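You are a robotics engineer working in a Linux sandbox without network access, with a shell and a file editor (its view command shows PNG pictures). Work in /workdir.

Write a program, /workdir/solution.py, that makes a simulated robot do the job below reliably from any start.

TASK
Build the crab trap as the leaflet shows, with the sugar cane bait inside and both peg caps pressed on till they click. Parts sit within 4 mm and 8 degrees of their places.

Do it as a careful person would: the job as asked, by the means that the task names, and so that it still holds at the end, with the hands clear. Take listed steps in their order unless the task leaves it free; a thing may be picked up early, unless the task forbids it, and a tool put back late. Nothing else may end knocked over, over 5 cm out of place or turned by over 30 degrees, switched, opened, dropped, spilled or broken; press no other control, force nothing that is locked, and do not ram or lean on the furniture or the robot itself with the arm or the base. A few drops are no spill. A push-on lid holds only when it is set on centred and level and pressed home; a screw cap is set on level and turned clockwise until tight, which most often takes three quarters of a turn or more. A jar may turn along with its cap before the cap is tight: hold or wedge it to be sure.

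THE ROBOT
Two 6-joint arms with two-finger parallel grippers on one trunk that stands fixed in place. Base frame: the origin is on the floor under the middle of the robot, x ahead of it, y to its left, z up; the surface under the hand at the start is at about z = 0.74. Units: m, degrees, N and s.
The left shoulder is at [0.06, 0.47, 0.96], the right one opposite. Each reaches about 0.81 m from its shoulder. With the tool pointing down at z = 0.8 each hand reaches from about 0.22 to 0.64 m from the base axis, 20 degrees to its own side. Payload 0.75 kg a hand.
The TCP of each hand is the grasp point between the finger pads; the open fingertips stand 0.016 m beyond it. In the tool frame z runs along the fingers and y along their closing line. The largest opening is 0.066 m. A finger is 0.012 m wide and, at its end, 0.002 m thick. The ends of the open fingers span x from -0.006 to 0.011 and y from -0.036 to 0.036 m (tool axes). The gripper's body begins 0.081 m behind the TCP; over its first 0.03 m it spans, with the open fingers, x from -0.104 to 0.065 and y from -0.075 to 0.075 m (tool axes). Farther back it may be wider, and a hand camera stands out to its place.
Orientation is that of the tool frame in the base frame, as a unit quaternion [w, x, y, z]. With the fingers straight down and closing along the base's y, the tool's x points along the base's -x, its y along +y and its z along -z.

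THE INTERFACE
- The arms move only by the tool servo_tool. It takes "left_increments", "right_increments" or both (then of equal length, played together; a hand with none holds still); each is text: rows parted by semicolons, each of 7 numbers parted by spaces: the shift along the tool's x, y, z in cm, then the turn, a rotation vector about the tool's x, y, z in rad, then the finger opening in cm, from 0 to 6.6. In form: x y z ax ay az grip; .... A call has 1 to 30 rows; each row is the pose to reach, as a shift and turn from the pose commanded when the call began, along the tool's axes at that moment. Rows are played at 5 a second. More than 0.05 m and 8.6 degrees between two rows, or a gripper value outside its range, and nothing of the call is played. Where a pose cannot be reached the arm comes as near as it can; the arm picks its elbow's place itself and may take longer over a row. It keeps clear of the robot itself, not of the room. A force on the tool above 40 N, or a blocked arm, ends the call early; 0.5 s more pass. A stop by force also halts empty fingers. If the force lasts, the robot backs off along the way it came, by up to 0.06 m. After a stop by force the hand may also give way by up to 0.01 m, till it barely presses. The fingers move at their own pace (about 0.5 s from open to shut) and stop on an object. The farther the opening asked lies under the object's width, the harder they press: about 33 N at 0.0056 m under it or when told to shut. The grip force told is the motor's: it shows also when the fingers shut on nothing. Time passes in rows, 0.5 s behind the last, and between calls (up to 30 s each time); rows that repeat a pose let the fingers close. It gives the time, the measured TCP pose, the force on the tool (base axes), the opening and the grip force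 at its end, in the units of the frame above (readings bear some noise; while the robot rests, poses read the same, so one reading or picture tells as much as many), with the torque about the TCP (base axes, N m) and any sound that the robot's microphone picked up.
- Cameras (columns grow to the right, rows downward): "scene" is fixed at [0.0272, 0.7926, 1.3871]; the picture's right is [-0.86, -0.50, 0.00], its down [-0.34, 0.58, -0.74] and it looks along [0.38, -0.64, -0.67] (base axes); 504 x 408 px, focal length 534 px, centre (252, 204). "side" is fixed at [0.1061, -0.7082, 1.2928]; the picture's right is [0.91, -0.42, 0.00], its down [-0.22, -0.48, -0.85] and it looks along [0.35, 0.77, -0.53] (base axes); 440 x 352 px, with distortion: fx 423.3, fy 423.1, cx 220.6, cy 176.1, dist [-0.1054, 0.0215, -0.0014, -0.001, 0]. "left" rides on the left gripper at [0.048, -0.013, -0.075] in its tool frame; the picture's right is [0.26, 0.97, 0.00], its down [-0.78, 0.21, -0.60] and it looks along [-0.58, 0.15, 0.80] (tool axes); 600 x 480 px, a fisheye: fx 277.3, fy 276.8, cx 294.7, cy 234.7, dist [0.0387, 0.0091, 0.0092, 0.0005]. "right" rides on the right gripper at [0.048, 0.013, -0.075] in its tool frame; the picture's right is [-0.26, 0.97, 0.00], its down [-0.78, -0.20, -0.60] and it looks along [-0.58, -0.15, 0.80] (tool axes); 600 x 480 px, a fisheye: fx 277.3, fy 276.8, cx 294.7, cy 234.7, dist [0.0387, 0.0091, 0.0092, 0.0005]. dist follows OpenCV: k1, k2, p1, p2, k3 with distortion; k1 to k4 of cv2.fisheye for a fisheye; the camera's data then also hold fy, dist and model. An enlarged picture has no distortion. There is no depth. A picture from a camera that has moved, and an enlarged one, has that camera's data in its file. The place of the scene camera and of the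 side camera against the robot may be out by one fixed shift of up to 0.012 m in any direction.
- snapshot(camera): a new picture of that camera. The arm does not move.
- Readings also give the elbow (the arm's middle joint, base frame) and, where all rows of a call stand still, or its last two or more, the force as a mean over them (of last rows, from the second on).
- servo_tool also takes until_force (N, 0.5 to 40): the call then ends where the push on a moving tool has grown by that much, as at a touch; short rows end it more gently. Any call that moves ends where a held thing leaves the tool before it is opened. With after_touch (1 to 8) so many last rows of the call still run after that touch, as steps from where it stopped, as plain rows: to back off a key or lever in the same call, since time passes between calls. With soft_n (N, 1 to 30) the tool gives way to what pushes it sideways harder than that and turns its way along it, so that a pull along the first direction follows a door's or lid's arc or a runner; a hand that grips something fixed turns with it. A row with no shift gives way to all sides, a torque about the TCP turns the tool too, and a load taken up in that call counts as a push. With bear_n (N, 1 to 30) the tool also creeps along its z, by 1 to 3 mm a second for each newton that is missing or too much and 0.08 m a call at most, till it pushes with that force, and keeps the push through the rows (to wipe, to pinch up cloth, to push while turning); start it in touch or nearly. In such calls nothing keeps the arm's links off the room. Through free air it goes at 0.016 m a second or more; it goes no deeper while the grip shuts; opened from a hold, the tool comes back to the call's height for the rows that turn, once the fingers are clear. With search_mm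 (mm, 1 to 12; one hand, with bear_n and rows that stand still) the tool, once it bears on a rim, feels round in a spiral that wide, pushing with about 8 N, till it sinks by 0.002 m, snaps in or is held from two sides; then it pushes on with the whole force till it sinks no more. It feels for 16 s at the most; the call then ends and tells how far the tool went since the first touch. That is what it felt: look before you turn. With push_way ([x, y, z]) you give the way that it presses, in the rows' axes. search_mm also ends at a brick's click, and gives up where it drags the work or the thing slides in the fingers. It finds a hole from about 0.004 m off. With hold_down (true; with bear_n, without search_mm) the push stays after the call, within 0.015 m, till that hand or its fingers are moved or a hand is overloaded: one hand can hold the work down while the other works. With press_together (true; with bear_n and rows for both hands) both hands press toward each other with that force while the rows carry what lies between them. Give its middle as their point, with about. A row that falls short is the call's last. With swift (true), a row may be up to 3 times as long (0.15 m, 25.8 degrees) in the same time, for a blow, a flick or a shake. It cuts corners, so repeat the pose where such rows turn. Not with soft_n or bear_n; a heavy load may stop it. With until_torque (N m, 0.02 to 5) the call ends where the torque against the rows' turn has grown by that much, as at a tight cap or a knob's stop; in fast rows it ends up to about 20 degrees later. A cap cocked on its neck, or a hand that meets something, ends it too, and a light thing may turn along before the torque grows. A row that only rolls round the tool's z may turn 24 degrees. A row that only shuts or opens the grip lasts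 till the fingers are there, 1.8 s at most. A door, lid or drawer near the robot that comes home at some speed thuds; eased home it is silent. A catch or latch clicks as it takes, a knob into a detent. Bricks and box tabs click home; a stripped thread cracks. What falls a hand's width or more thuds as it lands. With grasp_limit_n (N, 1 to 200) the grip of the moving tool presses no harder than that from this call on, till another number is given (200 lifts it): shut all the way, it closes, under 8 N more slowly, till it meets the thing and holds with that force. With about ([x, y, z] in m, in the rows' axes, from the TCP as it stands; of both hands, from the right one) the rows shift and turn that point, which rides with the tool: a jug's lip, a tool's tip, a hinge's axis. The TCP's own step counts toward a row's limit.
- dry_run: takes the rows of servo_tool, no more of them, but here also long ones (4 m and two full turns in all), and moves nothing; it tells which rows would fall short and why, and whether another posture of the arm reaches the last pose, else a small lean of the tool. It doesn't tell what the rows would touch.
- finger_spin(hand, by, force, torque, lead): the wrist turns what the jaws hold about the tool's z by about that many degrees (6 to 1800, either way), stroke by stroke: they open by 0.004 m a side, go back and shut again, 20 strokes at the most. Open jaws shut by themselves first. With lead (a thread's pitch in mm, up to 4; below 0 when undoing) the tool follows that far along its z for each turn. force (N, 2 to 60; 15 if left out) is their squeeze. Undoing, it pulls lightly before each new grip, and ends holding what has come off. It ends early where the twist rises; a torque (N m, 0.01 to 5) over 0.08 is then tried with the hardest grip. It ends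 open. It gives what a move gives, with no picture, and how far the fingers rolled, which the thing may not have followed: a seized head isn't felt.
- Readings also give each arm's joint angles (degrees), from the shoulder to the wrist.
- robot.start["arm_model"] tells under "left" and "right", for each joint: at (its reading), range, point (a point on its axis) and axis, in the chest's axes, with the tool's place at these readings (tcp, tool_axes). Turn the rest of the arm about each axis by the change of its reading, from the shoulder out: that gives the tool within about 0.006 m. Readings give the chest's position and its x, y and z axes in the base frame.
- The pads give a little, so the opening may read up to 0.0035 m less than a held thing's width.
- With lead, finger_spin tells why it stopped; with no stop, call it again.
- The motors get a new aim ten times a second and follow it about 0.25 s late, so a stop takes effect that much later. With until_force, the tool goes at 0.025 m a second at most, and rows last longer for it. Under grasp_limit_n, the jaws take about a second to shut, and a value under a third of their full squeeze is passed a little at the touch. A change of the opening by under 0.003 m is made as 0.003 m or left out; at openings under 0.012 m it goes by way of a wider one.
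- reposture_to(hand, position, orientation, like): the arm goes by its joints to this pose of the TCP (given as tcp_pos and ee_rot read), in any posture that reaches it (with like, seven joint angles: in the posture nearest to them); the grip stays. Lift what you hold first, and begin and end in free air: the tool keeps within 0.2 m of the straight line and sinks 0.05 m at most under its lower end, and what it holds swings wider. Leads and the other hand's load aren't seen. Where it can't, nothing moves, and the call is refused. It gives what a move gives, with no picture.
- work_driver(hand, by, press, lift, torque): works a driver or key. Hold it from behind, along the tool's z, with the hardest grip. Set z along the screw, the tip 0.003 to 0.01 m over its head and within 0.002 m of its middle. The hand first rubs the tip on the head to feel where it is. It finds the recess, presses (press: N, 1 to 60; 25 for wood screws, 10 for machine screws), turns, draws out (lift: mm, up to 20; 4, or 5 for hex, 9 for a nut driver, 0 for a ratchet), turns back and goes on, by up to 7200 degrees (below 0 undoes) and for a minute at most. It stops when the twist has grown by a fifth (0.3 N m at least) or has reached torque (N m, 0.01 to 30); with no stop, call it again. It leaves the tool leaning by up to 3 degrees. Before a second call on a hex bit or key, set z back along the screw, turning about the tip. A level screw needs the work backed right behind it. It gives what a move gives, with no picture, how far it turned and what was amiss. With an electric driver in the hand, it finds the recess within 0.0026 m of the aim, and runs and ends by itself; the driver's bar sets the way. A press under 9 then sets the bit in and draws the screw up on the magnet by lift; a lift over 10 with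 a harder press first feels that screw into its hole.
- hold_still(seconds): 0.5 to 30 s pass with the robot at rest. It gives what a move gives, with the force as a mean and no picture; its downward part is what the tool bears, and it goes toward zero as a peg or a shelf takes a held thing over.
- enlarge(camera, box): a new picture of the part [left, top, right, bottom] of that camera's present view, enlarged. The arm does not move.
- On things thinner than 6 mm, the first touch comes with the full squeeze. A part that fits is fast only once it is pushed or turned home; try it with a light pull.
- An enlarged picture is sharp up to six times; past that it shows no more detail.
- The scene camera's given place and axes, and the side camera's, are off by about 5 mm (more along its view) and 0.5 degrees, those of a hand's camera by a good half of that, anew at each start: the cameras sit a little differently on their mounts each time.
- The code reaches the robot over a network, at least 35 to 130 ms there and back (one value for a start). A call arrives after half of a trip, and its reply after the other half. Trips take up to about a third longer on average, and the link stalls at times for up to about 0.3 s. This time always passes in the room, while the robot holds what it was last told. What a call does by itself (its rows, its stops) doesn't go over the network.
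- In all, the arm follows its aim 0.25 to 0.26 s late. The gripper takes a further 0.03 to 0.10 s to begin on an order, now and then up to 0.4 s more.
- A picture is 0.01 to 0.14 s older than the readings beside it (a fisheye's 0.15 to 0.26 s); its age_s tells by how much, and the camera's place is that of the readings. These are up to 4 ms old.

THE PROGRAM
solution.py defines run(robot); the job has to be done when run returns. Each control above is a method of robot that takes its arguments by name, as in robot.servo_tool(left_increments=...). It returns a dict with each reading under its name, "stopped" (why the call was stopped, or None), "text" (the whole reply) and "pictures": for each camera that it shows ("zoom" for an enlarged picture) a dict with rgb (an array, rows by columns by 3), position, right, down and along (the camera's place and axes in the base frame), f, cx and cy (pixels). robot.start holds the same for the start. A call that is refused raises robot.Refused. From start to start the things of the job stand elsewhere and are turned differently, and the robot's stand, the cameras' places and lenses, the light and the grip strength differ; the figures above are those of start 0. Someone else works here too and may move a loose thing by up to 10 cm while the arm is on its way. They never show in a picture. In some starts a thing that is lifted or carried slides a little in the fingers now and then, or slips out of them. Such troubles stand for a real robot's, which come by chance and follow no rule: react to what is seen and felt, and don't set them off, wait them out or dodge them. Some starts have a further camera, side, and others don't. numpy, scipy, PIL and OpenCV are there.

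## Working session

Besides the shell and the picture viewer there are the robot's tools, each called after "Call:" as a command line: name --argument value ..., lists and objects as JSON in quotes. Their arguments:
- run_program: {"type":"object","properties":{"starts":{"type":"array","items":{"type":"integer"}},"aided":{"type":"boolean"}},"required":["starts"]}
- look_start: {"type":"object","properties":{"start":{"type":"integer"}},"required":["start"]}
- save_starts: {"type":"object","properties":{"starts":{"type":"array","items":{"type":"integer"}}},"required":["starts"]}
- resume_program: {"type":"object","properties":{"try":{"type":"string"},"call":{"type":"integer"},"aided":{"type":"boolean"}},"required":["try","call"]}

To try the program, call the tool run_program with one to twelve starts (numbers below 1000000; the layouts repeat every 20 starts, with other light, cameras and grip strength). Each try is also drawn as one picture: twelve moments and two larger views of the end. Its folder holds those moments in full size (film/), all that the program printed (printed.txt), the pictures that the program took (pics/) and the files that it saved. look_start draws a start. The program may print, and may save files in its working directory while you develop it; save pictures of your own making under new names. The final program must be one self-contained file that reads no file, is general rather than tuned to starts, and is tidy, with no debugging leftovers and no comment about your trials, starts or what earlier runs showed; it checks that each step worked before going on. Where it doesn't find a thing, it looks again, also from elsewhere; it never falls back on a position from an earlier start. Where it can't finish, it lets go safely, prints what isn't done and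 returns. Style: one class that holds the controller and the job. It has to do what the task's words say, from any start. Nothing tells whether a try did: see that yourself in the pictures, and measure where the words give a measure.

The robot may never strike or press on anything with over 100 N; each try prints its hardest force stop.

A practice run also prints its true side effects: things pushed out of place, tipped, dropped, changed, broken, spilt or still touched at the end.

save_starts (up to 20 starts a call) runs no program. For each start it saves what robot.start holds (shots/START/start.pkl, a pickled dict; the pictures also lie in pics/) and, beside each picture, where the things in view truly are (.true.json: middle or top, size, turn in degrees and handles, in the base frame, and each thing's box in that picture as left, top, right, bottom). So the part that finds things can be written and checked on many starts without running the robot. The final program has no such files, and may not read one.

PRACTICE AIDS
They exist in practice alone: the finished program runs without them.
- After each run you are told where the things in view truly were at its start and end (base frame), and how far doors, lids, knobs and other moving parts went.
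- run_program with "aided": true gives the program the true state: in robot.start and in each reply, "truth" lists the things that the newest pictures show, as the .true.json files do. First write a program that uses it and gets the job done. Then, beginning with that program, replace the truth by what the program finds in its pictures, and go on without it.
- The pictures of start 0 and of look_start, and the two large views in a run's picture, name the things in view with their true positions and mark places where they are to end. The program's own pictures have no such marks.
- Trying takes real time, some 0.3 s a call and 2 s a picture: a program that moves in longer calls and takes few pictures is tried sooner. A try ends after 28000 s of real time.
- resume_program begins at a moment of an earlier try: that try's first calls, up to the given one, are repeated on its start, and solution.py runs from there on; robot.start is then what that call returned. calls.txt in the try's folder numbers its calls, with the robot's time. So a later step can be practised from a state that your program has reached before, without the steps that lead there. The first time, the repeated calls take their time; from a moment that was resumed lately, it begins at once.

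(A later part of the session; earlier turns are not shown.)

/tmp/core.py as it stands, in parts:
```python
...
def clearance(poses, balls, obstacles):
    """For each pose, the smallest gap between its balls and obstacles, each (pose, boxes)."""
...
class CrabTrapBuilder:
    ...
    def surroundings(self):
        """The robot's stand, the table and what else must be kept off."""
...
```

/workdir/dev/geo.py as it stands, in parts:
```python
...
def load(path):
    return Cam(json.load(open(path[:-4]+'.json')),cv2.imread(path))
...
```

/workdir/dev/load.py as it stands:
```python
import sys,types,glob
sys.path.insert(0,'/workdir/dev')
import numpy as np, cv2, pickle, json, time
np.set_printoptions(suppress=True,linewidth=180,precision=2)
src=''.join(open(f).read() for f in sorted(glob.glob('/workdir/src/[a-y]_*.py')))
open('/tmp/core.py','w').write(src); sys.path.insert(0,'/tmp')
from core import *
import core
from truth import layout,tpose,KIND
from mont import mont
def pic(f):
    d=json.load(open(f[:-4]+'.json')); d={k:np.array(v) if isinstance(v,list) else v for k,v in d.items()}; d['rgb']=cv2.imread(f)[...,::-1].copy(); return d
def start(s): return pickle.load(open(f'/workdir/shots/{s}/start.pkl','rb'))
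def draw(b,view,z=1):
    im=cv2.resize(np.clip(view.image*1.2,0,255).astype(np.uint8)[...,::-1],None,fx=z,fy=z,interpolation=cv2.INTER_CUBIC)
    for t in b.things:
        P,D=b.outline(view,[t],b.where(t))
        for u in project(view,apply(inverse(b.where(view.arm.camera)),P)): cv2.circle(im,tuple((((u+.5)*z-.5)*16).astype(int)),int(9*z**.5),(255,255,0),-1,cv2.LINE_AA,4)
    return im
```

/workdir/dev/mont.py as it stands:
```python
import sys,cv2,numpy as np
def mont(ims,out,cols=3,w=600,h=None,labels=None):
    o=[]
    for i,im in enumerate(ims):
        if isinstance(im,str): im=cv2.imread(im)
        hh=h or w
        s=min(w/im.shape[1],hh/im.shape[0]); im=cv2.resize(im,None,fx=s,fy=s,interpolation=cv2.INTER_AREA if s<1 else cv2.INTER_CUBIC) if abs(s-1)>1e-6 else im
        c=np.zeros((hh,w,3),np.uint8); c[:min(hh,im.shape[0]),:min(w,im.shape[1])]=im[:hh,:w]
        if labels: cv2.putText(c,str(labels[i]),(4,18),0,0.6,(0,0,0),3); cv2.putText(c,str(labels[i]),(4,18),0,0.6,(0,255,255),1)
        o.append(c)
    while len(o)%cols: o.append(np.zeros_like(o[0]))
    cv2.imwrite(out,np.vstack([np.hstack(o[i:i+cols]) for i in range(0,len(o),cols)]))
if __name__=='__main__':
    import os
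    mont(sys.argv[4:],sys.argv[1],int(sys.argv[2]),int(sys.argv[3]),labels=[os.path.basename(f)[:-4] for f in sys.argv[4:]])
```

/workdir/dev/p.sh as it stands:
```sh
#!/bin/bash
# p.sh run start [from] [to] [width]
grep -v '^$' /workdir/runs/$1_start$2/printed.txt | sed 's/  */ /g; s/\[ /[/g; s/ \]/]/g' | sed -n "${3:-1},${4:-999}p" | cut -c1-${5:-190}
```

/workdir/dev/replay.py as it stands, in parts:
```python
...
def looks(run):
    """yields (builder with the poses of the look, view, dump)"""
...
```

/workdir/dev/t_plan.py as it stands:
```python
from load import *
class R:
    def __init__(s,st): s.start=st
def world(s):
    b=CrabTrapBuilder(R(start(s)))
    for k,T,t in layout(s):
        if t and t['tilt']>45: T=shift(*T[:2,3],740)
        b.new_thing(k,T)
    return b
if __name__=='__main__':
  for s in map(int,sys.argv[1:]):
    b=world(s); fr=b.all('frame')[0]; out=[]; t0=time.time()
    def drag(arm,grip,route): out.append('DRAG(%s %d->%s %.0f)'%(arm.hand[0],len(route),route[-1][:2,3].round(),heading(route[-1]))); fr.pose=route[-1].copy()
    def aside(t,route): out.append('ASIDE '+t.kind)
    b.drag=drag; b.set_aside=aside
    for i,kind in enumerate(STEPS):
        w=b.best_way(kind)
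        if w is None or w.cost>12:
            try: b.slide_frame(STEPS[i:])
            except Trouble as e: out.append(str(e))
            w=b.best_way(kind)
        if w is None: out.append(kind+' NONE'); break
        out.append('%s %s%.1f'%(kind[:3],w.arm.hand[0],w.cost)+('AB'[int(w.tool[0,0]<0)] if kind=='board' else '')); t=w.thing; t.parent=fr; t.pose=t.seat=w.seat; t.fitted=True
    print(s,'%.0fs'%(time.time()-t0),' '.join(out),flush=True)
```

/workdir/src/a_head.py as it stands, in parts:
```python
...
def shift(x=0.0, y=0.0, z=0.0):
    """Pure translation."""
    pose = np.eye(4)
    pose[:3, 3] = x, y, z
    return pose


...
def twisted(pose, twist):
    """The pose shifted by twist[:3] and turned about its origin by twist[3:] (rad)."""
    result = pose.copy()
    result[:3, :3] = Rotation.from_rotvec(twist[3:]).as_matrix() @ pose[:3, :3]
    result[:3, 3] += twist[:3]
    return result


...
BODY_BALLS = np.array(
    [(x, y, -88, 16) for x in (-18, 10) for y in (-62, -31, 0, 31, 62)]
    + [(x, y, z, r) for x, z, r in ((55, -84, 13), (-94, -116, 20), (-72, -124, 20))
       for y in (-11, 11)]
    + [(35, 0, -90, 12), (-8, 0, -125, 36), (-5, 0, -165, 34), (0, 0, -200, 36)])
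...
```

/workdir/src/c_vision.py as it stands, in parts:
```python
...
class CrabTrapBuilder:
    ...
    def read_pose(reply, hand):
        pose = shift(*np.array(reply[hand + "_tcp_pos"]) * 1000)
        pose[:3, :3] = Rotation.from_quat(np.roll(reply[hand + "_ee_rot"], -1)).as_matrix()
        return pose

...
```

Call:
run_program --starts '[24,25,27,31]' --aided true

```text
start 24: the program ran to its end; ended at 27 s after 15 calls; force stops 0; side effects: wtrap frame is still touched; picture: runs/017_start24/film.png
truly, at the start (base frame, m): trap frame middle [0.432, 0.103, 0.806], turned -83.0 degrees; sugar cane bait middle [0.318, 0.135, 0.76], turned 58.0 degrees; side board middle [0.338, -0.185, 0.785], turned -90.0 degrees; side board middle [0.4, -0.185, 0.785], turned -90.0 degrees; wire grille middle [0.462, -0.127, 0.785], turned 0.0 degrees; trap roof middle [0.44, 0.373, 0.753], turned -90.0 degrees; drop door middle [0.462, -0.243, 0.818], turned 0.0 degrees; lever rest middle [0.211, 0.404, 0.771], turned -47.0 degrees; trap lever middle [0.336, 0.369, 0.764], turned -90.0 degrees; trigger stick middle [0.28, 0.327, 0.807], turned -90.0 degrees; peg cap middle [0.243, 0.282, 0.75], turned 7.0 degrees; peg cap middle [0.228, 0.188, 0.75], turned 57.0 degrees; crab trap leaflet middle [0.619, 0.307, 0.873], turned -90.0 degrees; hummingbird feeder leaflet middle [0.621, -0.117, 0.873], turned 90.0 degrees
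truly, at the end (base frame, m): trap frame middle [0.411, 0.051, 0.806], turned -145.0 degrees; sugar cane bait middle [0.318, 0.135, 0.76], turned 58.0 degrees; side board middle [0.338, -0.185, 0.785], turned -90.0 degrees; side board middle [0.4, -0.185, 0.785], turned -90.0 degrees; wire grille middle [0.462, -0.127, 0.785], turned 0.0 degrees; trap roof middle [0.44, 0.373, 0.753], turned -90.0 degrees; drop door middle [0.462, -0.243, 0.818], turned 0.0 degrees; lever rest middle [0.211, 0.404, 0.771], turned -47.0 degrees; trap lever middle [0.336, 0.369, 0.764], turned -90.0 degrees; trigger stick middle [0.28, 0.327, 0.807], turned -90.0 degrees; peg cap middle [0.243, 0.282, 0.75], turned 7.0 degrees; peg cap middle [0.228, 0.188, 0.75], turned 57.0 degrees; crab trap leaflet middle [0.624, 0.307, 0.873], turned -88.0 degrees; mainsail middle [0.517, -0.577, 0.851], turned 90.0 degrees; hummingbird feeder leaflet middle [0.637, -0.141, 0.873], turned 89.0 degrees; feeder foot middle [0.84, 0.095, 0.824], turned 90.0 degrees

start 25: the program ran to its end; ended at 234 s after 168 calls; force stops 0; side effects: wtrap grille is still touched; picture: runs/017_start25/film.png
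truly, at the start (base frame, m): trap frame middle [0.411, -0.012, 0.806], turned -28.0 degrees; sugar cane bait middle [0.26, 0.289, 0.76], turned -106.0 degrees; side board middle [0.388, -0.285, 0.785], turned -90.0 degrees; side board middle [0.45, -0.285, 0.785], turned -90.0 degrees; wire grille middle [0.512, -0.227, 0.785], turned 0.0 degrees; trap roof middle [0.49, 0.273, 0.753], turned -90.0 degrees; drop door middle [0.512, -0.343, 0.818], turned 0.0 degrees; lever rest middle [0.254, 0.379, 0.771], turned 10.0 degrees; trap lever middle [0.386, 0.269, 0.764], turned -90.0 degrees; trigger stick middle [0.33, 0.227, 0.807], turned -90.0 degrees; peg cap middle [0.319, 0.436, 0.75], turned 27.0 degrees; peg cap middle [0.512, 0.126, 0.75], turned 89.0 degrees; hummingbird feeder leaflet middle [0.671, -0.217, 0.873], turned 90.0 degrees; crab trap leaflet middle [0.669, 0.207, 0.873], turned -90.0 degrees; mainsail middle [0.566, -0.677, 0.851], turned 90.0 degrees
truly, at the end (base frame, m): trap frame middle [0.331, -0.025, 0.806], turned -60.0 degrees; sugar cane bait middle [0.3, 0.028, 0.776], turned -150.0 degrees; side board middle [0.291, -0.049, 0.793], turned -60.0 degrees; side board middle [0.373, -0.001, 0.793], turned 120.0 degrees; wire grille middle [0.51, -0.228, 0.879], turned 0.0 degrees; trap roof middle [0.49, 0.273, 0.753], turned -90.0 degrees; drop door middle [0.512, -0.343, 0.818], turned 0.0 degrees; lever rest middle [0.254, 0.379, 0.771], turned 10.0 degrees; trap lever middle [0.386, 0.269, 0.764], turned -90.0 degrees; trigger stick middle [0.33, 0.227, 0.807], turned -90.0 degrees; peg cap middle [0.319, 0.436, 0.75], turned 27.0 degrees; peg cap middle [0.512, 0.126, 0.75], turned 89.0 degrees; hummingbird feeder leaflet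 middle [0.671, -0.217, 0.873], turned 90.0 degrees; brass thumb nut middle [0.347, 0.5, 0.757], turned -90.0 degrees; brass thumb nut middle [0.4, 0.5, 0.757], turned -90.0 degrees; cover batten middle [0.422, 0.572, 0.763], turned 0.0 degrees

start 27: the program ran to its end; ended at 393 s after 306 calls; force stops 0; side effects: none; picture: runs/017_start27/film.png
truly, at the start (base frame, m): trap frame middle [0.423, -0.009, 0.806], turned -80.0 degrees; sugar cane bait middle [0.3, 0.006, 0.76], turned -57.0 degrees; side board middle [0.388, -0.285, 0.785], turned -90.0 degrees; side board middle [0.45, -0.285, 0.785], turned -90.0 degrees; wire grille middle [0.512, -0.227, 0.785], turned 0.0 degrees; trap roof middle [0.492, 0.315, 0.753], turned -91.0 degrees; drop door middle [0.512, -0.343, 0.818], turned 0.0 degrees; lever rest middle [0.271, 0.123, 0.771], turned -154.0 degrees; trap lever middle [0.386, 0.269, 0.764], turned -90.0 degrees; trigger stick middle [0.33, 0.227, 0.807], turned -90.0 degrees; peg cap middle [0.27, 0.229, 0.75], turned 74.0 degrees; peg cap middle [0.278, 0.271, 0.75], turned 163.0 degrees; crab trap leaflet middle [0.669, 0.207, 0.873], turned -90.0 degrees; brass thumb nut middle [0.4, 0.5, 0.757], turned -90.0 degrees; brass thumb nut middle [0.453, 0.5, 0.757], turned -90.0 degrees; brass thumb nut middle [0.347, 0.5, 0.757], turned -90.0 degrees
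truly, at the end (base frame, m): trap frame middle [0.349, -0.01, 0.806], turned -86.0 degrees; sugar cane bait middle [0.345, 0.051, 0.776], turned -86.0 degrees; side board middle [0.302, -0.013, 0.793], turned -86.0 degrees; side board middle [0.396, -0.007, 0.793], turned 94.0 degrees; wire grille middle [0.341, 0.102, 0.793], turned 94.0 degrees; trap roof middle [0.349, 0.002, 0.844], turned -86.0 degrees; drop door middle [0.357, -0.122, 0.826], turned -86.0 degrees; lever rest middle [0.271, 0.123, 0.771], turned -154.0 degrees; trap lever middle [0.386, 0.269, 0.764], turned -90.0 degrees; trigger stick middle [0.33, 0.227, 0.807], turned -90.0 degrees; peg cap middle [0.389, 0.105, 0.851], turned 148.0 degrees; peg cap middle [0.295, 0.098, 0.851], turned 88.0 degrees; brass thumb nut middle [0.347, 0.5, 0.757], turned -90.0 degrees; brass thumb nut middle [0.4, 0.5, 0.757], turned -90.0 degrees; cover batten middle [0.422, 0.572, 0.763], turned 0.0 degrees; brass thumb nut middle [0.453, 0.5, 0.757], turned -90.0 degrees

start 31: the program ran to its end; ended at 35 s after 16 calls; force stops 0; side effects: wtrap frame is still touched; picture: runs/017_start31/film.png
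truly, at the start (base frame, m): trap frame middle [0.315, 0.061, 0.806], turned 80.0 degrees; sugar cane bait middle [0.232, 0.308, 0.76], turned 156.0 degrees; side board middle [0.338, -0.235, 0.785], turned -90.0 degrees; side board middle [0.4, -0.235, 0.785], turned -90.0 degrees; wire grille middle [0.462, -0.177, 0.785], turned 0.0 degrees; trap roof middle [0.44, 0.323, 0.753], turned -90.0 degrees; drop door middle [0.462, -0.293, 0.818], turned 0.0 degrees; lever rest middle [0.342, 0.456, 0.771], turned -168.0 degrees; trap lever middle [0.336, 0.319, 0.764], turned -90.0 degrees; trigger stick middle [0.28, 0.277, 0.807], turned -90.0 degrees; peg cap middle [0.225, 0.361, 0.75], turned -69.0 degrees; peg cap middle [0.457, 0.134, 0.75], turned 33.0 degrees; hummingbird feeder leaflet middle [0.621, -0.167, 0.873], turned 90.0 degrees; crab trap leaflet middle [0.619, 0.257, 0.873], turned -90.0 degrees
truly, at the end (base frame, m): trap frame middle [0.305, 0.035, 0.806], turned -138.0 degrees; sugar cane bait middle [0.232, 0.308, 0.76], turned 156.0 degrees; side board middle [0.338, -0.235, 0.785], turned -90.0 degrees; side board middle [0.4, -0.235, 0.785], turned -90.0 degrees; wire grille middle [0.462, -0.177, 0.785], turned 0.0 degrees; trap roof middle [0.44, 0.323, 0.753], turned -90.0 degrees; drop door middle [0.462, -0.293, 0.818], turned 0.0 degrees; lever rest middle [0.342, 0.456, 0.771], turned -168.0 degrees; trap lever middle [0.336, 0.319, 0.764], turned -90.0 degrees; trigger stick middle [0.28, 0.277, 0.807], turned -90.0 degrees; peg cap middle [0.225, 0.361, 0.75], turned -69.0 degrees; peg cap middle [0.457, 0.134, 0.75], turned 33.0 degrees; crab trap leaflet middle [0.619, 0.257, 0.873], turned -90.0 degrees; mainsail middle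 [0.516, -0.627, 0.851], turned 90.0 degrees; hummingbird feeder leaflet middle [0.621, -0.167, 0.873], turned 90.0 degrees; foresail middle [0.644, -0.605, 0.837], turned 90.0 degrees
```

```bash
cd /workdir; python3 dev/sum.py 017
```

```text
== 017_start24
   [8] ROUTE 15 [302.4 6.2] -171.33
   [15] ! servo_tool  stopped in row 26 (left hand): the arm was blocked; the commanded pose is now the measured one
Traceback (most recent call last):
  File "solution.py", line 1537, in run
    try: main(b)
         ~~~~^^^
  File "solution.py", line 1545, in main
    b.slide_frame(STEPS)
    ~~~~~~~~~~~~~^^^^^^^
  File "solution.py", line 1286, in slide_frame
    self.drag(arm, grip, route[:count])
    ~~~~~~~~~^^^^^^^^^^^^^^^^^^^^^^^^^^
  File "solution.py", line 1254, in drag
    self.follow(arm, self.paced(arm, path, 7.0))
    ~~~~~~~~~~~^^^^^^^^^^^^^^^^^^^^^^^^^^^^^^^^^
  File "solution.py", line 915, in follow
    raise Trouble(f"the {arm.hand} arm was stopped: {stopped}")
<run_path>.Trouble: the left arm was stopped: stopped in row 26 (left hand): the arm was blocked; the commanded pose is now the measured one
CPU 4
== 017_start25
   [8] ROUTE 8 [327.4 -25.9] -60.06
22 bait l0.9 r7 slid[-2.1 3.1 0.9] ok(np.True_, np.True_)
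51 board r1.2 r7 r7 r7 slid[-0.1 3.1 -2.6] ok(np.True_, np.True_) [-4.2 -2.2 -13.4 -3.4 4.6 0.5] err [1.3 -2.2 14]
106 board r1.6 {111 trap 174 0.55/1.0/2}
   [115]   travel right try 59 margin -5.9 [16.7 22]
 r5 r6 r7 {150 trap 355 0.58/1.0/1} {154 trap 352 0.49/1.0/0!!} slid[-0.1 -0.5 8.7] ok(np.True_, np.True_)
158 grille r1.5 {161 trap 139 0.53/1.0/3}
   [165]   travel right try 59 margin -18.5 [15.4 23.3]
   [165] TROUBLE the right arm has no free way
   [168]   MOVED board [0 1.7 10.7] {'name': 'side board', 'centre': [0.291, -0.049, 0.793], 'size': [0.213, 0.008, 0.075], 'yaw': -60.0, 'tilt': 0, 'foot_top_z': [0.756, 0.
   CPU 18
== 017_start27
   [8] ROUTE 5 [374.2 -9.2] -71.87
20 bait l1.3 r8 ok(np.True_, np.True_)
50 board r1.1 r6 r9 slid[0 1.9 3.4] ok(np.True_, np.True_)
90 board r3.7 r7 r7 ok(np.True_, np.True_)
133 grille r4.0
   [133]   travel right try 59 margin -8.9 [33.8 6.6]
   [140]   travel right try 59 margin -13.5 [17.6 23.3]
 r7 r5 ok(np.True_, np.True_)
174 roof l1.5 r5 ok(np.True_, np.True_)
203 cap l3.5 r7 p6 p12 snap p18 ok(np.True_, None)
235 cap l3.1 {237 trap 76 0.50/1.0/1} r7 p6 snap p12 ok(np.True_, None)
264 door r4.2 r9 ok(np.True_, np.True_)
   [296] ROUTE 4 [357.7 -11.4] -91.49
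Traceback (most recent call last):
  File "solution.py", line 1537, in run
    try: main(b)
         ~~~~^^^
  File "solution.py", line 1550, in main
    b.say('WAY',kind,way.arm.hand,'%.1f'%way.cost,V(way.tool[:3,3],0),V(way.tool[:3,2],2))
                     ^^^^^^^
AttributeError: 'NoneType' object has no attribute 'arm'
CPU 32
== 017_start31
   [8] ROUTE 25 [230.9 -71.3] -87.99
   [16] ! servo_tool  stopped in row 21 (left hand): the held thing left the tool; the commanded pose is now the measured one
Traceback (most recent call last):
  File "solution.py", line 1537, in run
    try: main(b)
         ~~~~^^^
  File "solution.py", line 1545, in main
    b.slide_frame(STEPS)
    ~~~~~~~~~~~~~^^^^^^^
  File "solution.py", line 1286, in slide_frame
    self.drag(arm, grip, route[:count])
    ~~~~~~~~~^^^^^^^^^^^^^^^^^^^^^^^^^^
  File "solution.py", line 1254, in drag
    self.follow(arm, self.paced(arm, path, 7.0))
    ~~~~~~~~~~~^^^^^^^^^^^^^^^^^^^^^^^^^^^^^^^^^
  File "solution.py", line 915, in follow
    raise Trouble(f"the {arm.hand} arm was stopped: {stopped}")
<run_path>.Trouble: the left arm was stopped: stopped in row 21 (left hand): the held thing left the tool; the commanded pose is now the measured one
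CPU 5
```

```bash
cd /workdir && ls runs/017_start24/film runs/017_start24/pics | head -60; python3 dev/mont.py pics/m.png 3 560 $(ls runs/017_start24/film/*.png | tail -3) $(ls runs/017_start31/film/*.png | tail -3); grep -a 'press\|snap' runs/017_start27/printed.txt
```

```text
runs/017_start24/film:
00_0s.png
01_0s.png
02_6s.png
03_6s.png
04_15s.png
05_15s.png
06_20s.png
07_20s.png
08_27s.png
09_27s.png
10_27s.png
11_27s.png

runs/017_start24/pics:
000_left.json
000_left.png
000_right.json
000_right.png
000_scene.json
000_scene.png
000_side.json
000_side.png
003_right.json
003_right.png
007_left.json
007_left.png
009_left.json
009_left.png
013_left.json
013_left.png
016_left.json
016_left.png
[227]   press 6 bend [-0.1 0.5 0.3 -0.1 -0.1 0] moved [0 0.1 -0.1 0 0 0] F [3 -1 9] [0.8 0.5 1.3]
[228]   press 12 bend [-0.1 1.1 0.6 -0.3 -0.2 0] moved [0 0 0 -0.1 -0.1 -0.1] F [0 0 11] [0.9 0.2 1.1]
[229] ! servo_tool snap 
[229]   press 18 bend [-0.2 1.6 0.8 -0.4 -0.3 0] moved [0 0.1 0.1 -0.2 -0.2 -0.2] F [3 -1 18] [0.5 0.2 0.1]
[257]   press 6 bend [0 0.5 0.2 0.1 -0.2 0] moved [0 0 0 0 0 0] F [-2 2 9] [-0.6 -0.2 0.8]
[258] ! servo_tool snap 
[258]   press 12 bend [0.1 1 0.5 0.2 -0.3 0] moved [0 0.1 0.1 -0.1 -0.1 0.1] F [0 0 14] [-0.9 -0.4 -0.3]
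```

View /workdir/pics/m.png

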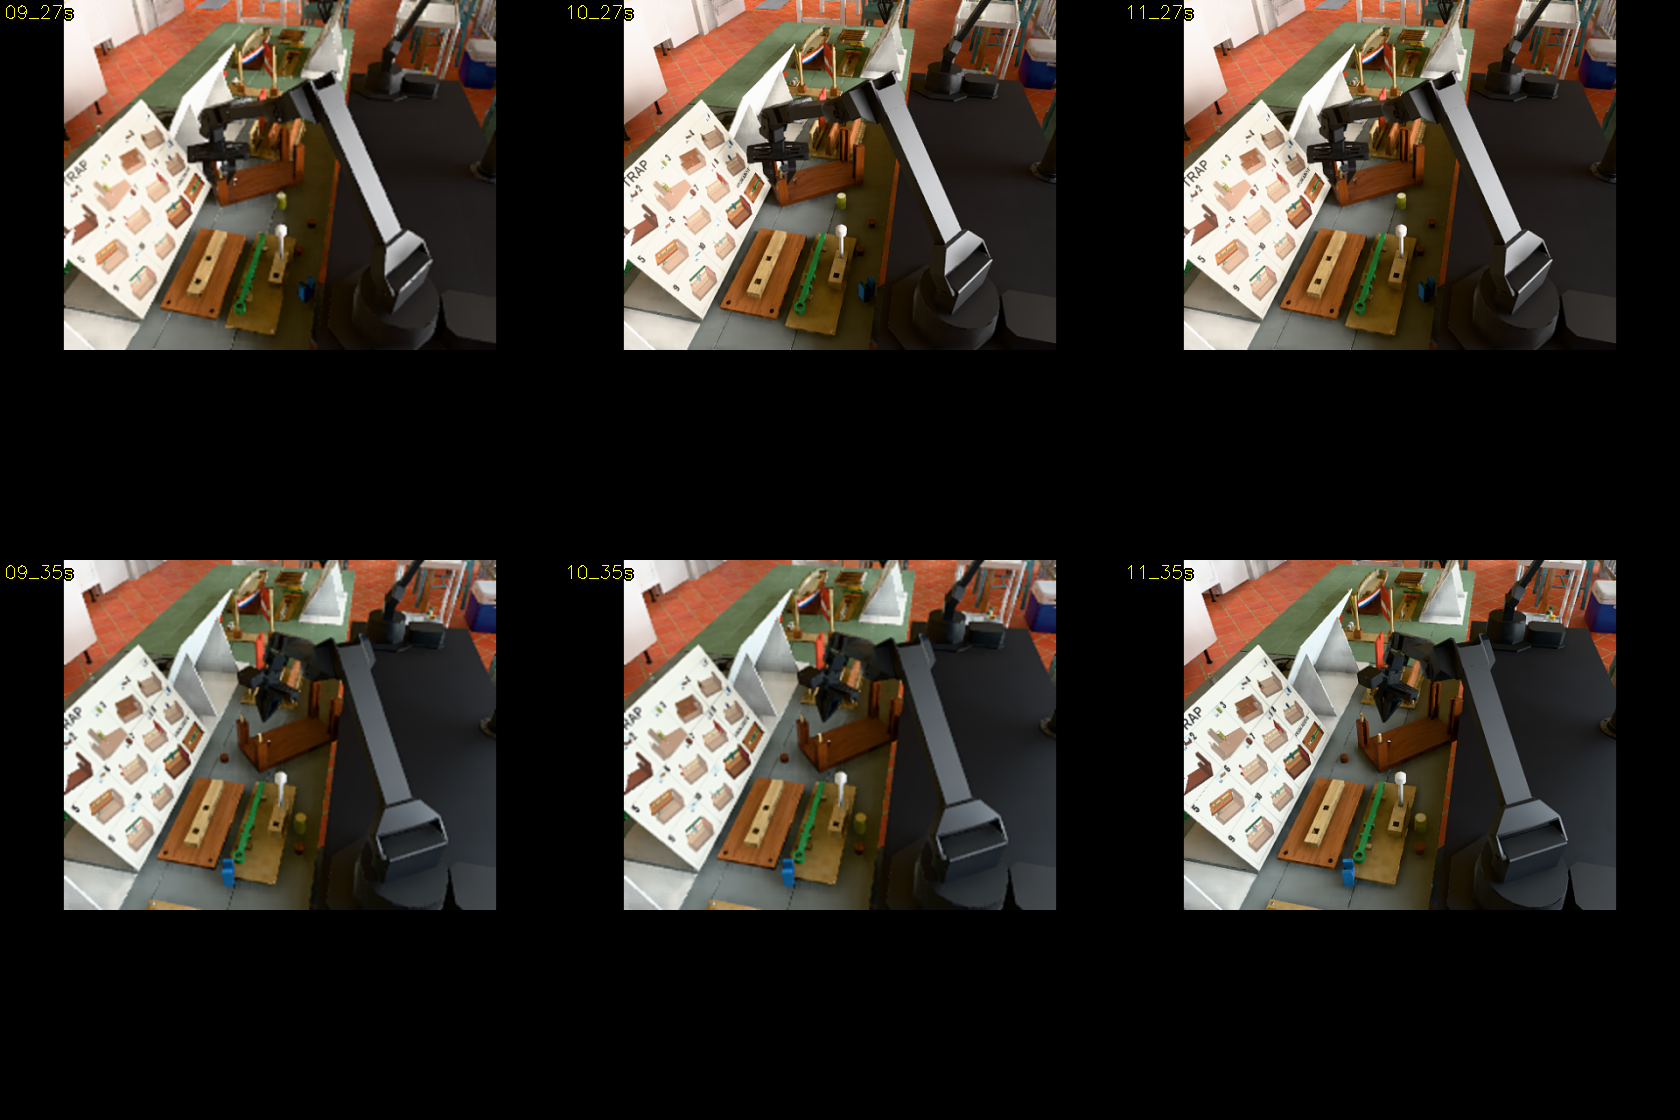

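```bash
cd /workdir/dev && cat > t_hit.py <<'E'
from t_plan import *
run,n,hand=sys.argv[1],int(sys.argv[2]),sys.argv[3]
C=pickle.load(open(f'/workdir/runs/{run}/calls.pkl','rb')); D=pickle.load(open(f'/workdir/runs/{run}/looks.pkl','rb'))
b=world(int(run.split('start')[1])%20); cmd=None
for i,(name,kw,r) in enumerate(C[:n]):
    if name=='reposture_to' and kw['hand']==hand:
        cmd=shift(*np.array(kw['position'])*1000); cmd[:3,:3]=Rotation.from_quat(np.roll(kw['orientation'],-1)).as_matrix()
    if name=='servo_tool' and hand+'_increments' in kw:
        rows=[cmd@twisted(shift(),np.array(v.split(),float)[:6]*(10,10,10,1,1,1)) for v in kw[hand+'_increments'].split(';')]; cmd=rows[-1]
        if i>=n-2:
            for k,T in enumerate(rows):
                if k%3==0:
                    g=[clearance(T[None],BODY_BALLS[[j]],b.surroundings())[0] for j in range(len(BODY_BALLS))]
                    print(i+1,k+1,T[:3,3].round(),T[:3,0].round(2),T[:3,2].round(2),'%.0f'%min(g),BODY_BALLS[np.argmin(g)])
            P=b.read_pose(r,hand); print('read',P[:3,3].round(),P[:3,0].round(2),P[:3,2].round(2),r[hand+'_force'],r[hand+'_ft_torque'],r[hand+'_joint angles'],r[hand+'_width'])
E
python3 t_hit.py 017_start24 15 left;python3 t_hit.py 017_start31 16 left
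```

```text
14 1 [378. 214. 825.] [-0.99 -0.16 -0.06] [ 0.06  0.02 -1.  ] 60 [-18 -62 -88  16]
14 4 [378. 214. 825.] [-0.99 -0.16 -0.06] [ 0.06  0.02 -1.  ] 60 [-18 -62 -88  16]
read [376. 215. 822.] [-0.99 -0.16 -0.06] [ 0.05  0.03 -1.  ] [2.5, -2.2, 6.0] [0.11, 0.24, 0.01] [40.5, 22.9, 0.0, 106.8, -4.3, 49.3, 52.2] 0.0239
15 1 [386. 210. 828.] [-1.   -0.03 -0.07] [ 0.07  0.   -1.  ] 60 [-18 -62 -88  16]
15 4 [405. 209. 829.] [-0.95  0.3  -0.07] [ 0.06 -0.03 -1.  ] 60 [-18 -62 -88  16]
15 7 [422. 197. 829.] [-0.83  0.55 -0.07] [ 0.05 -0.05 -1.  ] 56 [ -94  -11 -116   20]
15 10 [433. 178. 830.] [-0.71  0.7  -0.08] [ 0.04 -0.06 -1.  ] 37 [ -94   11 -116   20]
15 13 [441. 159. 831.] [-0.6   0.8  -0.08] [ 0.03 -0.07 -1.  ] 26 [ -94   11 -116   20]
15 16 [446. 139. 831.] [-0.48  0.87 -0.08] [ 0.02 -0.08 -1.  ] 29 [ -94   11 -116   20]
15 19 [442. 119. 831.] [-0.34  0.94 -0.09] [ 0.01 -0.09 -1.  ] 41 [ -94   11 -116   20]
15 22 [433. 101. 832.] [-0.24  0.97 -0.09] [ 0.   -0.09 -1.  ] 55 [ -94   11 -116   20]
15 25 [422.  83. 832.] [-0.19  0.98 -0.09] [-0.   -0.09 -1.  ] 60 [-18 -62 -88  16]
15 28 [411.  70. 834.] [-0.19  0.98 -0.09] [ 0.   -0.09 -1.  ] 60 [-18 -62 -88  16]
read [479. 155. 822.] [-0.37  0.93 -0.05] [ 0.01 -0.05 -1.  ] [8.7, -7.9, 0.8] [0.02, 0.16, 0.37] [36.3, 41.3, 0.0, 73.2, 1.8, 63.3, -32.8] 0.0278
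15 1 [250. -57. 837.] [ 0.17  0.91 -0.38] [-0.03 -0.38 -0.93] 60 [-18 -62 -88  16]
15 4 [263. -74. 838.] [ 0.06  0.92 -0.38] [ 0.01 -0.38 -0.93] 60 [-18 -62 -88  16]
15 7 [281. -86. 839.] [-0.07  0.92 -0.38] [ 0.06 -0.38 -0.92] 60 [-18 -62 -88  16]
15 10 [303. -92. 839.] [-0.22  0.9  -0.38] [ 0.11 -0.37 -0.92] 60 [-18 -62 -88  16]
15 13 [323. -93. 840.] [-0.37  0.84 -0.38] [ 0.17 -0.35 -0.92] 60 [-18 -62 -88  16]
15 16 [344. -91. 840.] [-0.51  0.77 -0.38] [ 0.22 -0.32 -0.92] 60 [-18 -62 -88  16]
15 19 [364. -86. 840.] [-0.62  0.68 -0.38] [ 0.26 -0.29 -0.92] 60 [-18 -62 -88  16]
15 22 [384. -78. 840.] [-0.71  0.59 -0.38] [ 0.29 -0.25 -0.92] 60 [-18 -62 -88  16]
15 25 [402. -69. 840.] [-0.79  0.49 -0.38] [ 0.32 -0.21 -0.92] 60 [ -94   11 -116   20]
15 28 [418. -56. 840.] [-0.86  0.35 -0.38] [ 0.34 -0.16 -0.93] 43 [ -94   11 -116   20]
read [421. -44. 826.] [-0.89  0.28 -0.35] [ 0.34 -0.11 -0.94] [-2.7, 3.6, -1.3] [-0.18, 0.1, -0.52] [59.2, 55.4, 0.0, 47.7, -15.3, 62.0, 46.9] 0.0248
16 1 [432. -40. 840.] [-0.91  0.2  -0.37] [ 0.36 -0.1  -0.93] 30 [ -94   11 -116   20]
16 4 [446. -24. 840.] [-0.93 -0.02 -0.37] [ 0.37 -0.02 -0.93] 18 [ -94  -11 -116   20]
16 7 [452.  -4. 848.] [-0.89 -0.27 -0.36] [ 0.36  0.06 -0.93] 8 [ -94  -11 -116   20]
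16 10 [444.  13. 851.] [-0.82 -0.45 -0.35] [ 0.33  0.12 -0.94] 16 [ -94  -11 -116   20]
16 13 [423.  20. 849.] [-0.73 -0.59 -0.33] [ 0.29  0.17 -0.94] 39 [ -94  -11 -116   20]
16 16 [403.  24. 848.] [-0.63 -0.7  -0.33] [ 0.25  0.21 -0.94] 60 [-18 -62 -88  16]
16 19 [382.  29. 847.] [-0.54 -0.78 -0.32] [ 0.21  0.24 -0.95] 60 [-18 -62 -88  16]
16 22 [362.  35. 845.] [-0.44 -0.84 -0.31] [ 0.17  0.26 -0.95] 60 [-18 -62 -88  16]
16 25 [341.  38. 844.] [-0.33 -0.89 -0.31] [ 0.14  0.28 -0.95] 60 [-18 -62 -88  16]
16 28 [321.  40. 844.] [-0.23 -0.92 -0.3 ] [ 0.1   0.29 -0.95] 60 [-18 -62 -88  16]
read [367.  36. 824.] [-0.49 -0.8  -0.34] [ 0.17  0.29 -0.94] [-0.7, 2.6, -0.4] [-0.04, -0.12, -0.02] [61.0, 52.1, 0.0, 54.2, -17.1, 83.9, 123.0] 0.0
```

```bash
cd /workdir && python3 - <<'E'
import cv2
a=cv2.imread('runs/017_start24/film.png'); print(a.shape)
b=cv2.imread('runs/017_start24/pics/016_left.png')
x=cv2.resize(a[600:1000,60:570],None,fx=2,fy=2,interpolation=cv2.INTER_CUBIC); y=cv2.resize(a[600:1000,700:1220],None,fx=2,fy=2,interpolation=cv2.INTER_CUBIC)
cv2.imwrite('pics/m.png',cv2.hconcat([x,y]))
E
```

```text
(1000, 1280, 3)
```

View /workdir/pics/m.png

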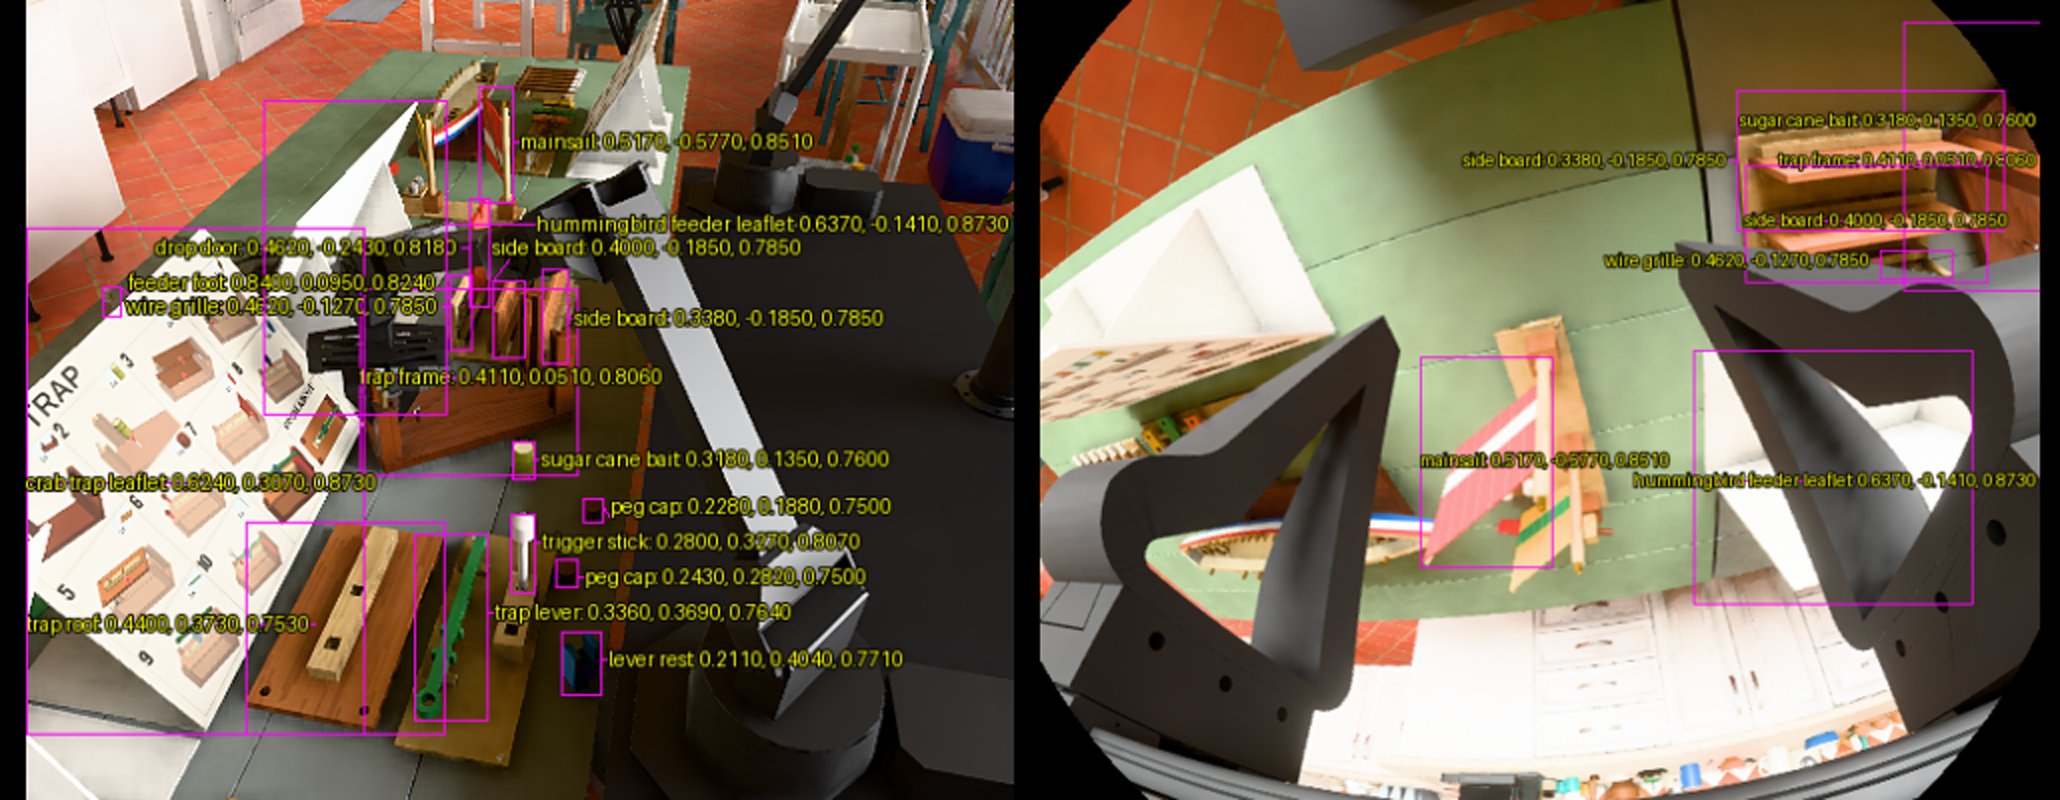

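```bash
cd /workdir && dev/p.sh 017 25 1 200 170 | awk -F'[][]' '$2>=51 && $2<=160' | grep -v 'rub'
```

```text
[51] LOOK l trap 1113 0.66/1.0/0 (w 1113 0.66/0) frame 1043 0.68/0.9/0 
[51] PLACED bait [np.True_, np.True_] [2 -0.1 1.5 -0.1 0.3 0] err [0.5 -0.4 -0.5] 74s
[51] WAY board right 1.2 [59 -47 81] [0 0 -1]
[54] LOOK r trap 285 0.72/1.0/2 frame 286 0.72/1.0/1 board 256 0.59/0.8/0 (w 255 0.59/0) 
[56] LOOK r trap 158 0.74/1.0/1 frame 158 0.74/1.0/1 board 242 0.55/0.8/2 (w 227 0.53/0) 
[57] took [0.6 -1.4 -0.5 0 0 0.5]
[60] LOOK r trap 415 0.76/1.0/1 frame 416 0.76/1.0/2 board 105 0.63/1.0/2 (w 106 0.65/5) | slid [0.2 0.4 0] err [-0.5 1.2 -1.2]
[60] off [-2.2 -0.2 136.6 -0.2 0 0.1]
[62] LOOK r trap 426 0.75/1.0/0 frame 426 0.75/1.0/1 board 104 0.66/1.0/2 (w 106 0.66/3) | slid [0.2 0.7 0.1] err [-0.6 0.2 -0.4]
[62] off [-2.1 0.9 125.9 0 0 0.1]
[71] LOOK r trap 444 0.75/1.0/1 frame 444 0.75/1.0/1 board 105 0.65/1.0/3 (w 106 0.66/3) | slid [0.1 1.1 0.5] err [-0.2 0.8 -0.2]
[71] off [-2.2 0.4 110.7 0.1 -0.5 0.1]
[73] LOOK r trap 479 0.75/1.0/0 frame 477 0.75/1.0/1 board 100 0.62/1.0/2 (w 100 0.58/3) | slid [0.1 1.4 0.7] err [0.1 0.6 0.7]
[73] off [0.9 0.7 84.8 -0.1 -0.3 -0.1]
[83] LOOK r trap 515 0.74/1.0/0 frame 508 0.74/1.0/1 board 89 0.67/1.0/6 (w 90 0.68/0) | slid [0.1 2 -1.4] err [0 -0.3 -1.1]
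[83] off [-0.9 1 72.5 0.2 1.8 -0.3]
[86] LOOK r trap 474 0.74/1.0/0 frame 471 0.74/1.0/1 board 96 0.68/1.0/4 | slid [0.2 2.4 -1.2] err [0.5 -0.6 0.3]
[86] off [-0.1 -1.1 85.1 0 -0.3 0.2]
[98] LOOK r trap 544 0.75/1.0/1 frame 506 0.75/1.0/2 board 88 0.69/0.9/2 | slid [0 2.7 -2.2] err [0.7 -0.1 -0.9]
[98] off [-1 0.6 70.3 0 1 -0.3]
[102] LOOK r trap 396 0.68/1.0/0 (w 393 0.68/1) frame 364 0.70/1.0/2 board 45 0.74/1.0/2 bait 28 0.67/0.0/5!! | slid [-0.1 3.1 -2.6] err [0.8 -0.8 1]
[102] off [0.2 0.9 -0.6 0 0.5 0.1]
[106] LOOK r trap 890 0.69/1.0/1 frame 630 0.72/0.9/1 board 195 0.61/1.0/6 (w 180 0.76/18) 
[106] PLACED board [np.True_, np.True_] [-4.2 -2.2 -13.4 -3.4 4.6 0.5] err [1.3 -2.2 14] 140s
[106] WAY board right 1.6 [59 47 81] [0 0 -1]
[109] LOOK r trap 253 0.60/1.0/7 frame 251 0.61/0.9/3 rack 858 0.70/0.7/66!! 
[111] LOOK r trap 174 0.55/1.0/2 frame 174 0.54/1.0/1 rack 783 0.71/0.7/41!! board 284 0.62/1.0/16 (w 209 0.60/5) 
[114] took [-1.2 -1.1 -0.4 0.3 -0.1 -0.1]
[115] travel right try 59 margin -5.9 [16.7 22]
[118] LOOK r trap 385 0.63/1.0/1 (w 384 0.63/0) frame 281 0.73/1.0/1 board 102 0.66/1.0/3 (w 104 0.65/1) | slid [0.6 -0.5 0.6] err [0.2 -0.7 0.3]
[118] off [1.6 1.3 136.2 0 -0.6 -0.2]
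[120] LOOK r trap 385 0.70/1.0/1 frame 300 0.74/1.0/1 board 102 0.68/1.0/0 | slid [0.6 -0.8 0.7] err [-0.3 -0.4 0]
[120] off [-0.9 0.1 122.5 -0.2 -0.1 -0.1]
[128] LOOK r trap 384 0.65/1.0/1 (w 384 0.65/1) frame 283 0.69/1.0/1 board 110 0.67/1.0/21 (w 111 0.72/9) | slid [0.2 -0.7 6.3] err [-0.1 0.9 -0.3]
[128] off [-0.4 -1.9 106 -0.2 -5.3 0.2]
[131] LOOK r trap 365 0.69/1.0/0 frame 240 0.72/1.0/0 board 114 0.69/1.0/4 bait 13 0.69/0.1/0!! | slid [0.1 -0.9 7] err [-0.4 0.1 -0.1]
[131] off [0.4 0.5 123.6 -0.2 -1 -0.1]
[139] LOOK r trap 344 0.65/1.0/1 (w 344 0.65/1) frame 219 0.70/1.0/1 board 115 0.66/1.0/5 (w 118 0.67/2) bait 11 0.77/0.0/0!! | slid [-0.1 -0.6 9] err [0.1 -1.1 1.4]
[139] off [-0.9 -0.7 108.2 0 -2.2 0.1]
[141] LOOK r trap 366 0.62/1.0/2 (w 362 0.62/1) frame 250 0.74/1.0/1 board 99 0.67/1.0/4 (w 101 0.67/2) | slid [-0.1 -0.5 9.1] err [0.7 -1.1 1]
[141] off [1.2 0.5 85.6 0.2 -0.1 0.1]
[150] LOOK r trap 355 0.58/1.0/1 (w 356 0.59/1) frame 246 0.74/1.0/8 board 109 0.36/1.0/10!! board 90 0.66/0.9/1 (w 90 0.66/1) | slid [-0.1 -0.5 8.6] err [-0.2 -0.3 -0.2]
[150] off [0.9 0.2 69.7 0.1 0.3 -0.3]
[154] LOOK r trap 352 0.49/1.0/0!! (w 363 0.47/9) frame 224 0.72/1.0/3 board 122 0.21/1.0/1!! board 15 0.78/1.0/0 | slid [-0.1 -0.5 8.7] err [-0.8 -0.4 1.1]
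[154] off [1 0.9 -0.5 0.3 -0.2 -0.1]
[158] LOOK r trap 655 0.66/1.0/1 (w 654 0.65/1) frame 381 0.72/1.0/0 board 87 0.28/1.0/0!! 
[158] PLACED board [np.True_, np.True_] [0.1 0.6 0.7 0.4 -0.1 0] err [1 0 -0.1] 212s
[158] WAY grille right 1.5 [-112 2 88] [0 0.17 -0.98]
```

```bash
cd /workdir && ls runs/017_start25/look* | tr '\n' ' ' | sed 's/runs.017_start25.look_//g'; python3 dev/mont.py pics/m.png 2 900 runs/017_start25/look_0106.jpg runs/017_start25/look_0154.jpg
```

```text
0000.jpg 0003.jpg 0006.jpg 0008.jpg 0011.jpg 0013.jpg 0022.jpg 0025.jpg 0027.jpg 0033.jpg 0035.jpg 0045.jpg 0047.jpg 0051.jpg 0054.jpg 0056.jpg 0060.jpg 0062.jpg 0071.jpg 0073.jpg 0083.jpg 0086.jpg 0098.jpg 0102.jpg 0106.jpg 0109.jpg 0111.jpg 0118.jpg 0120.jpg 0128.jpg 0131.jpg 0139.jpg 0141.jpg 0150.jpg 0154.jpg 0158.jpg 0161.jpg 0163.jpg 0167.jpg runs/017_start25/looks.pkl 
```

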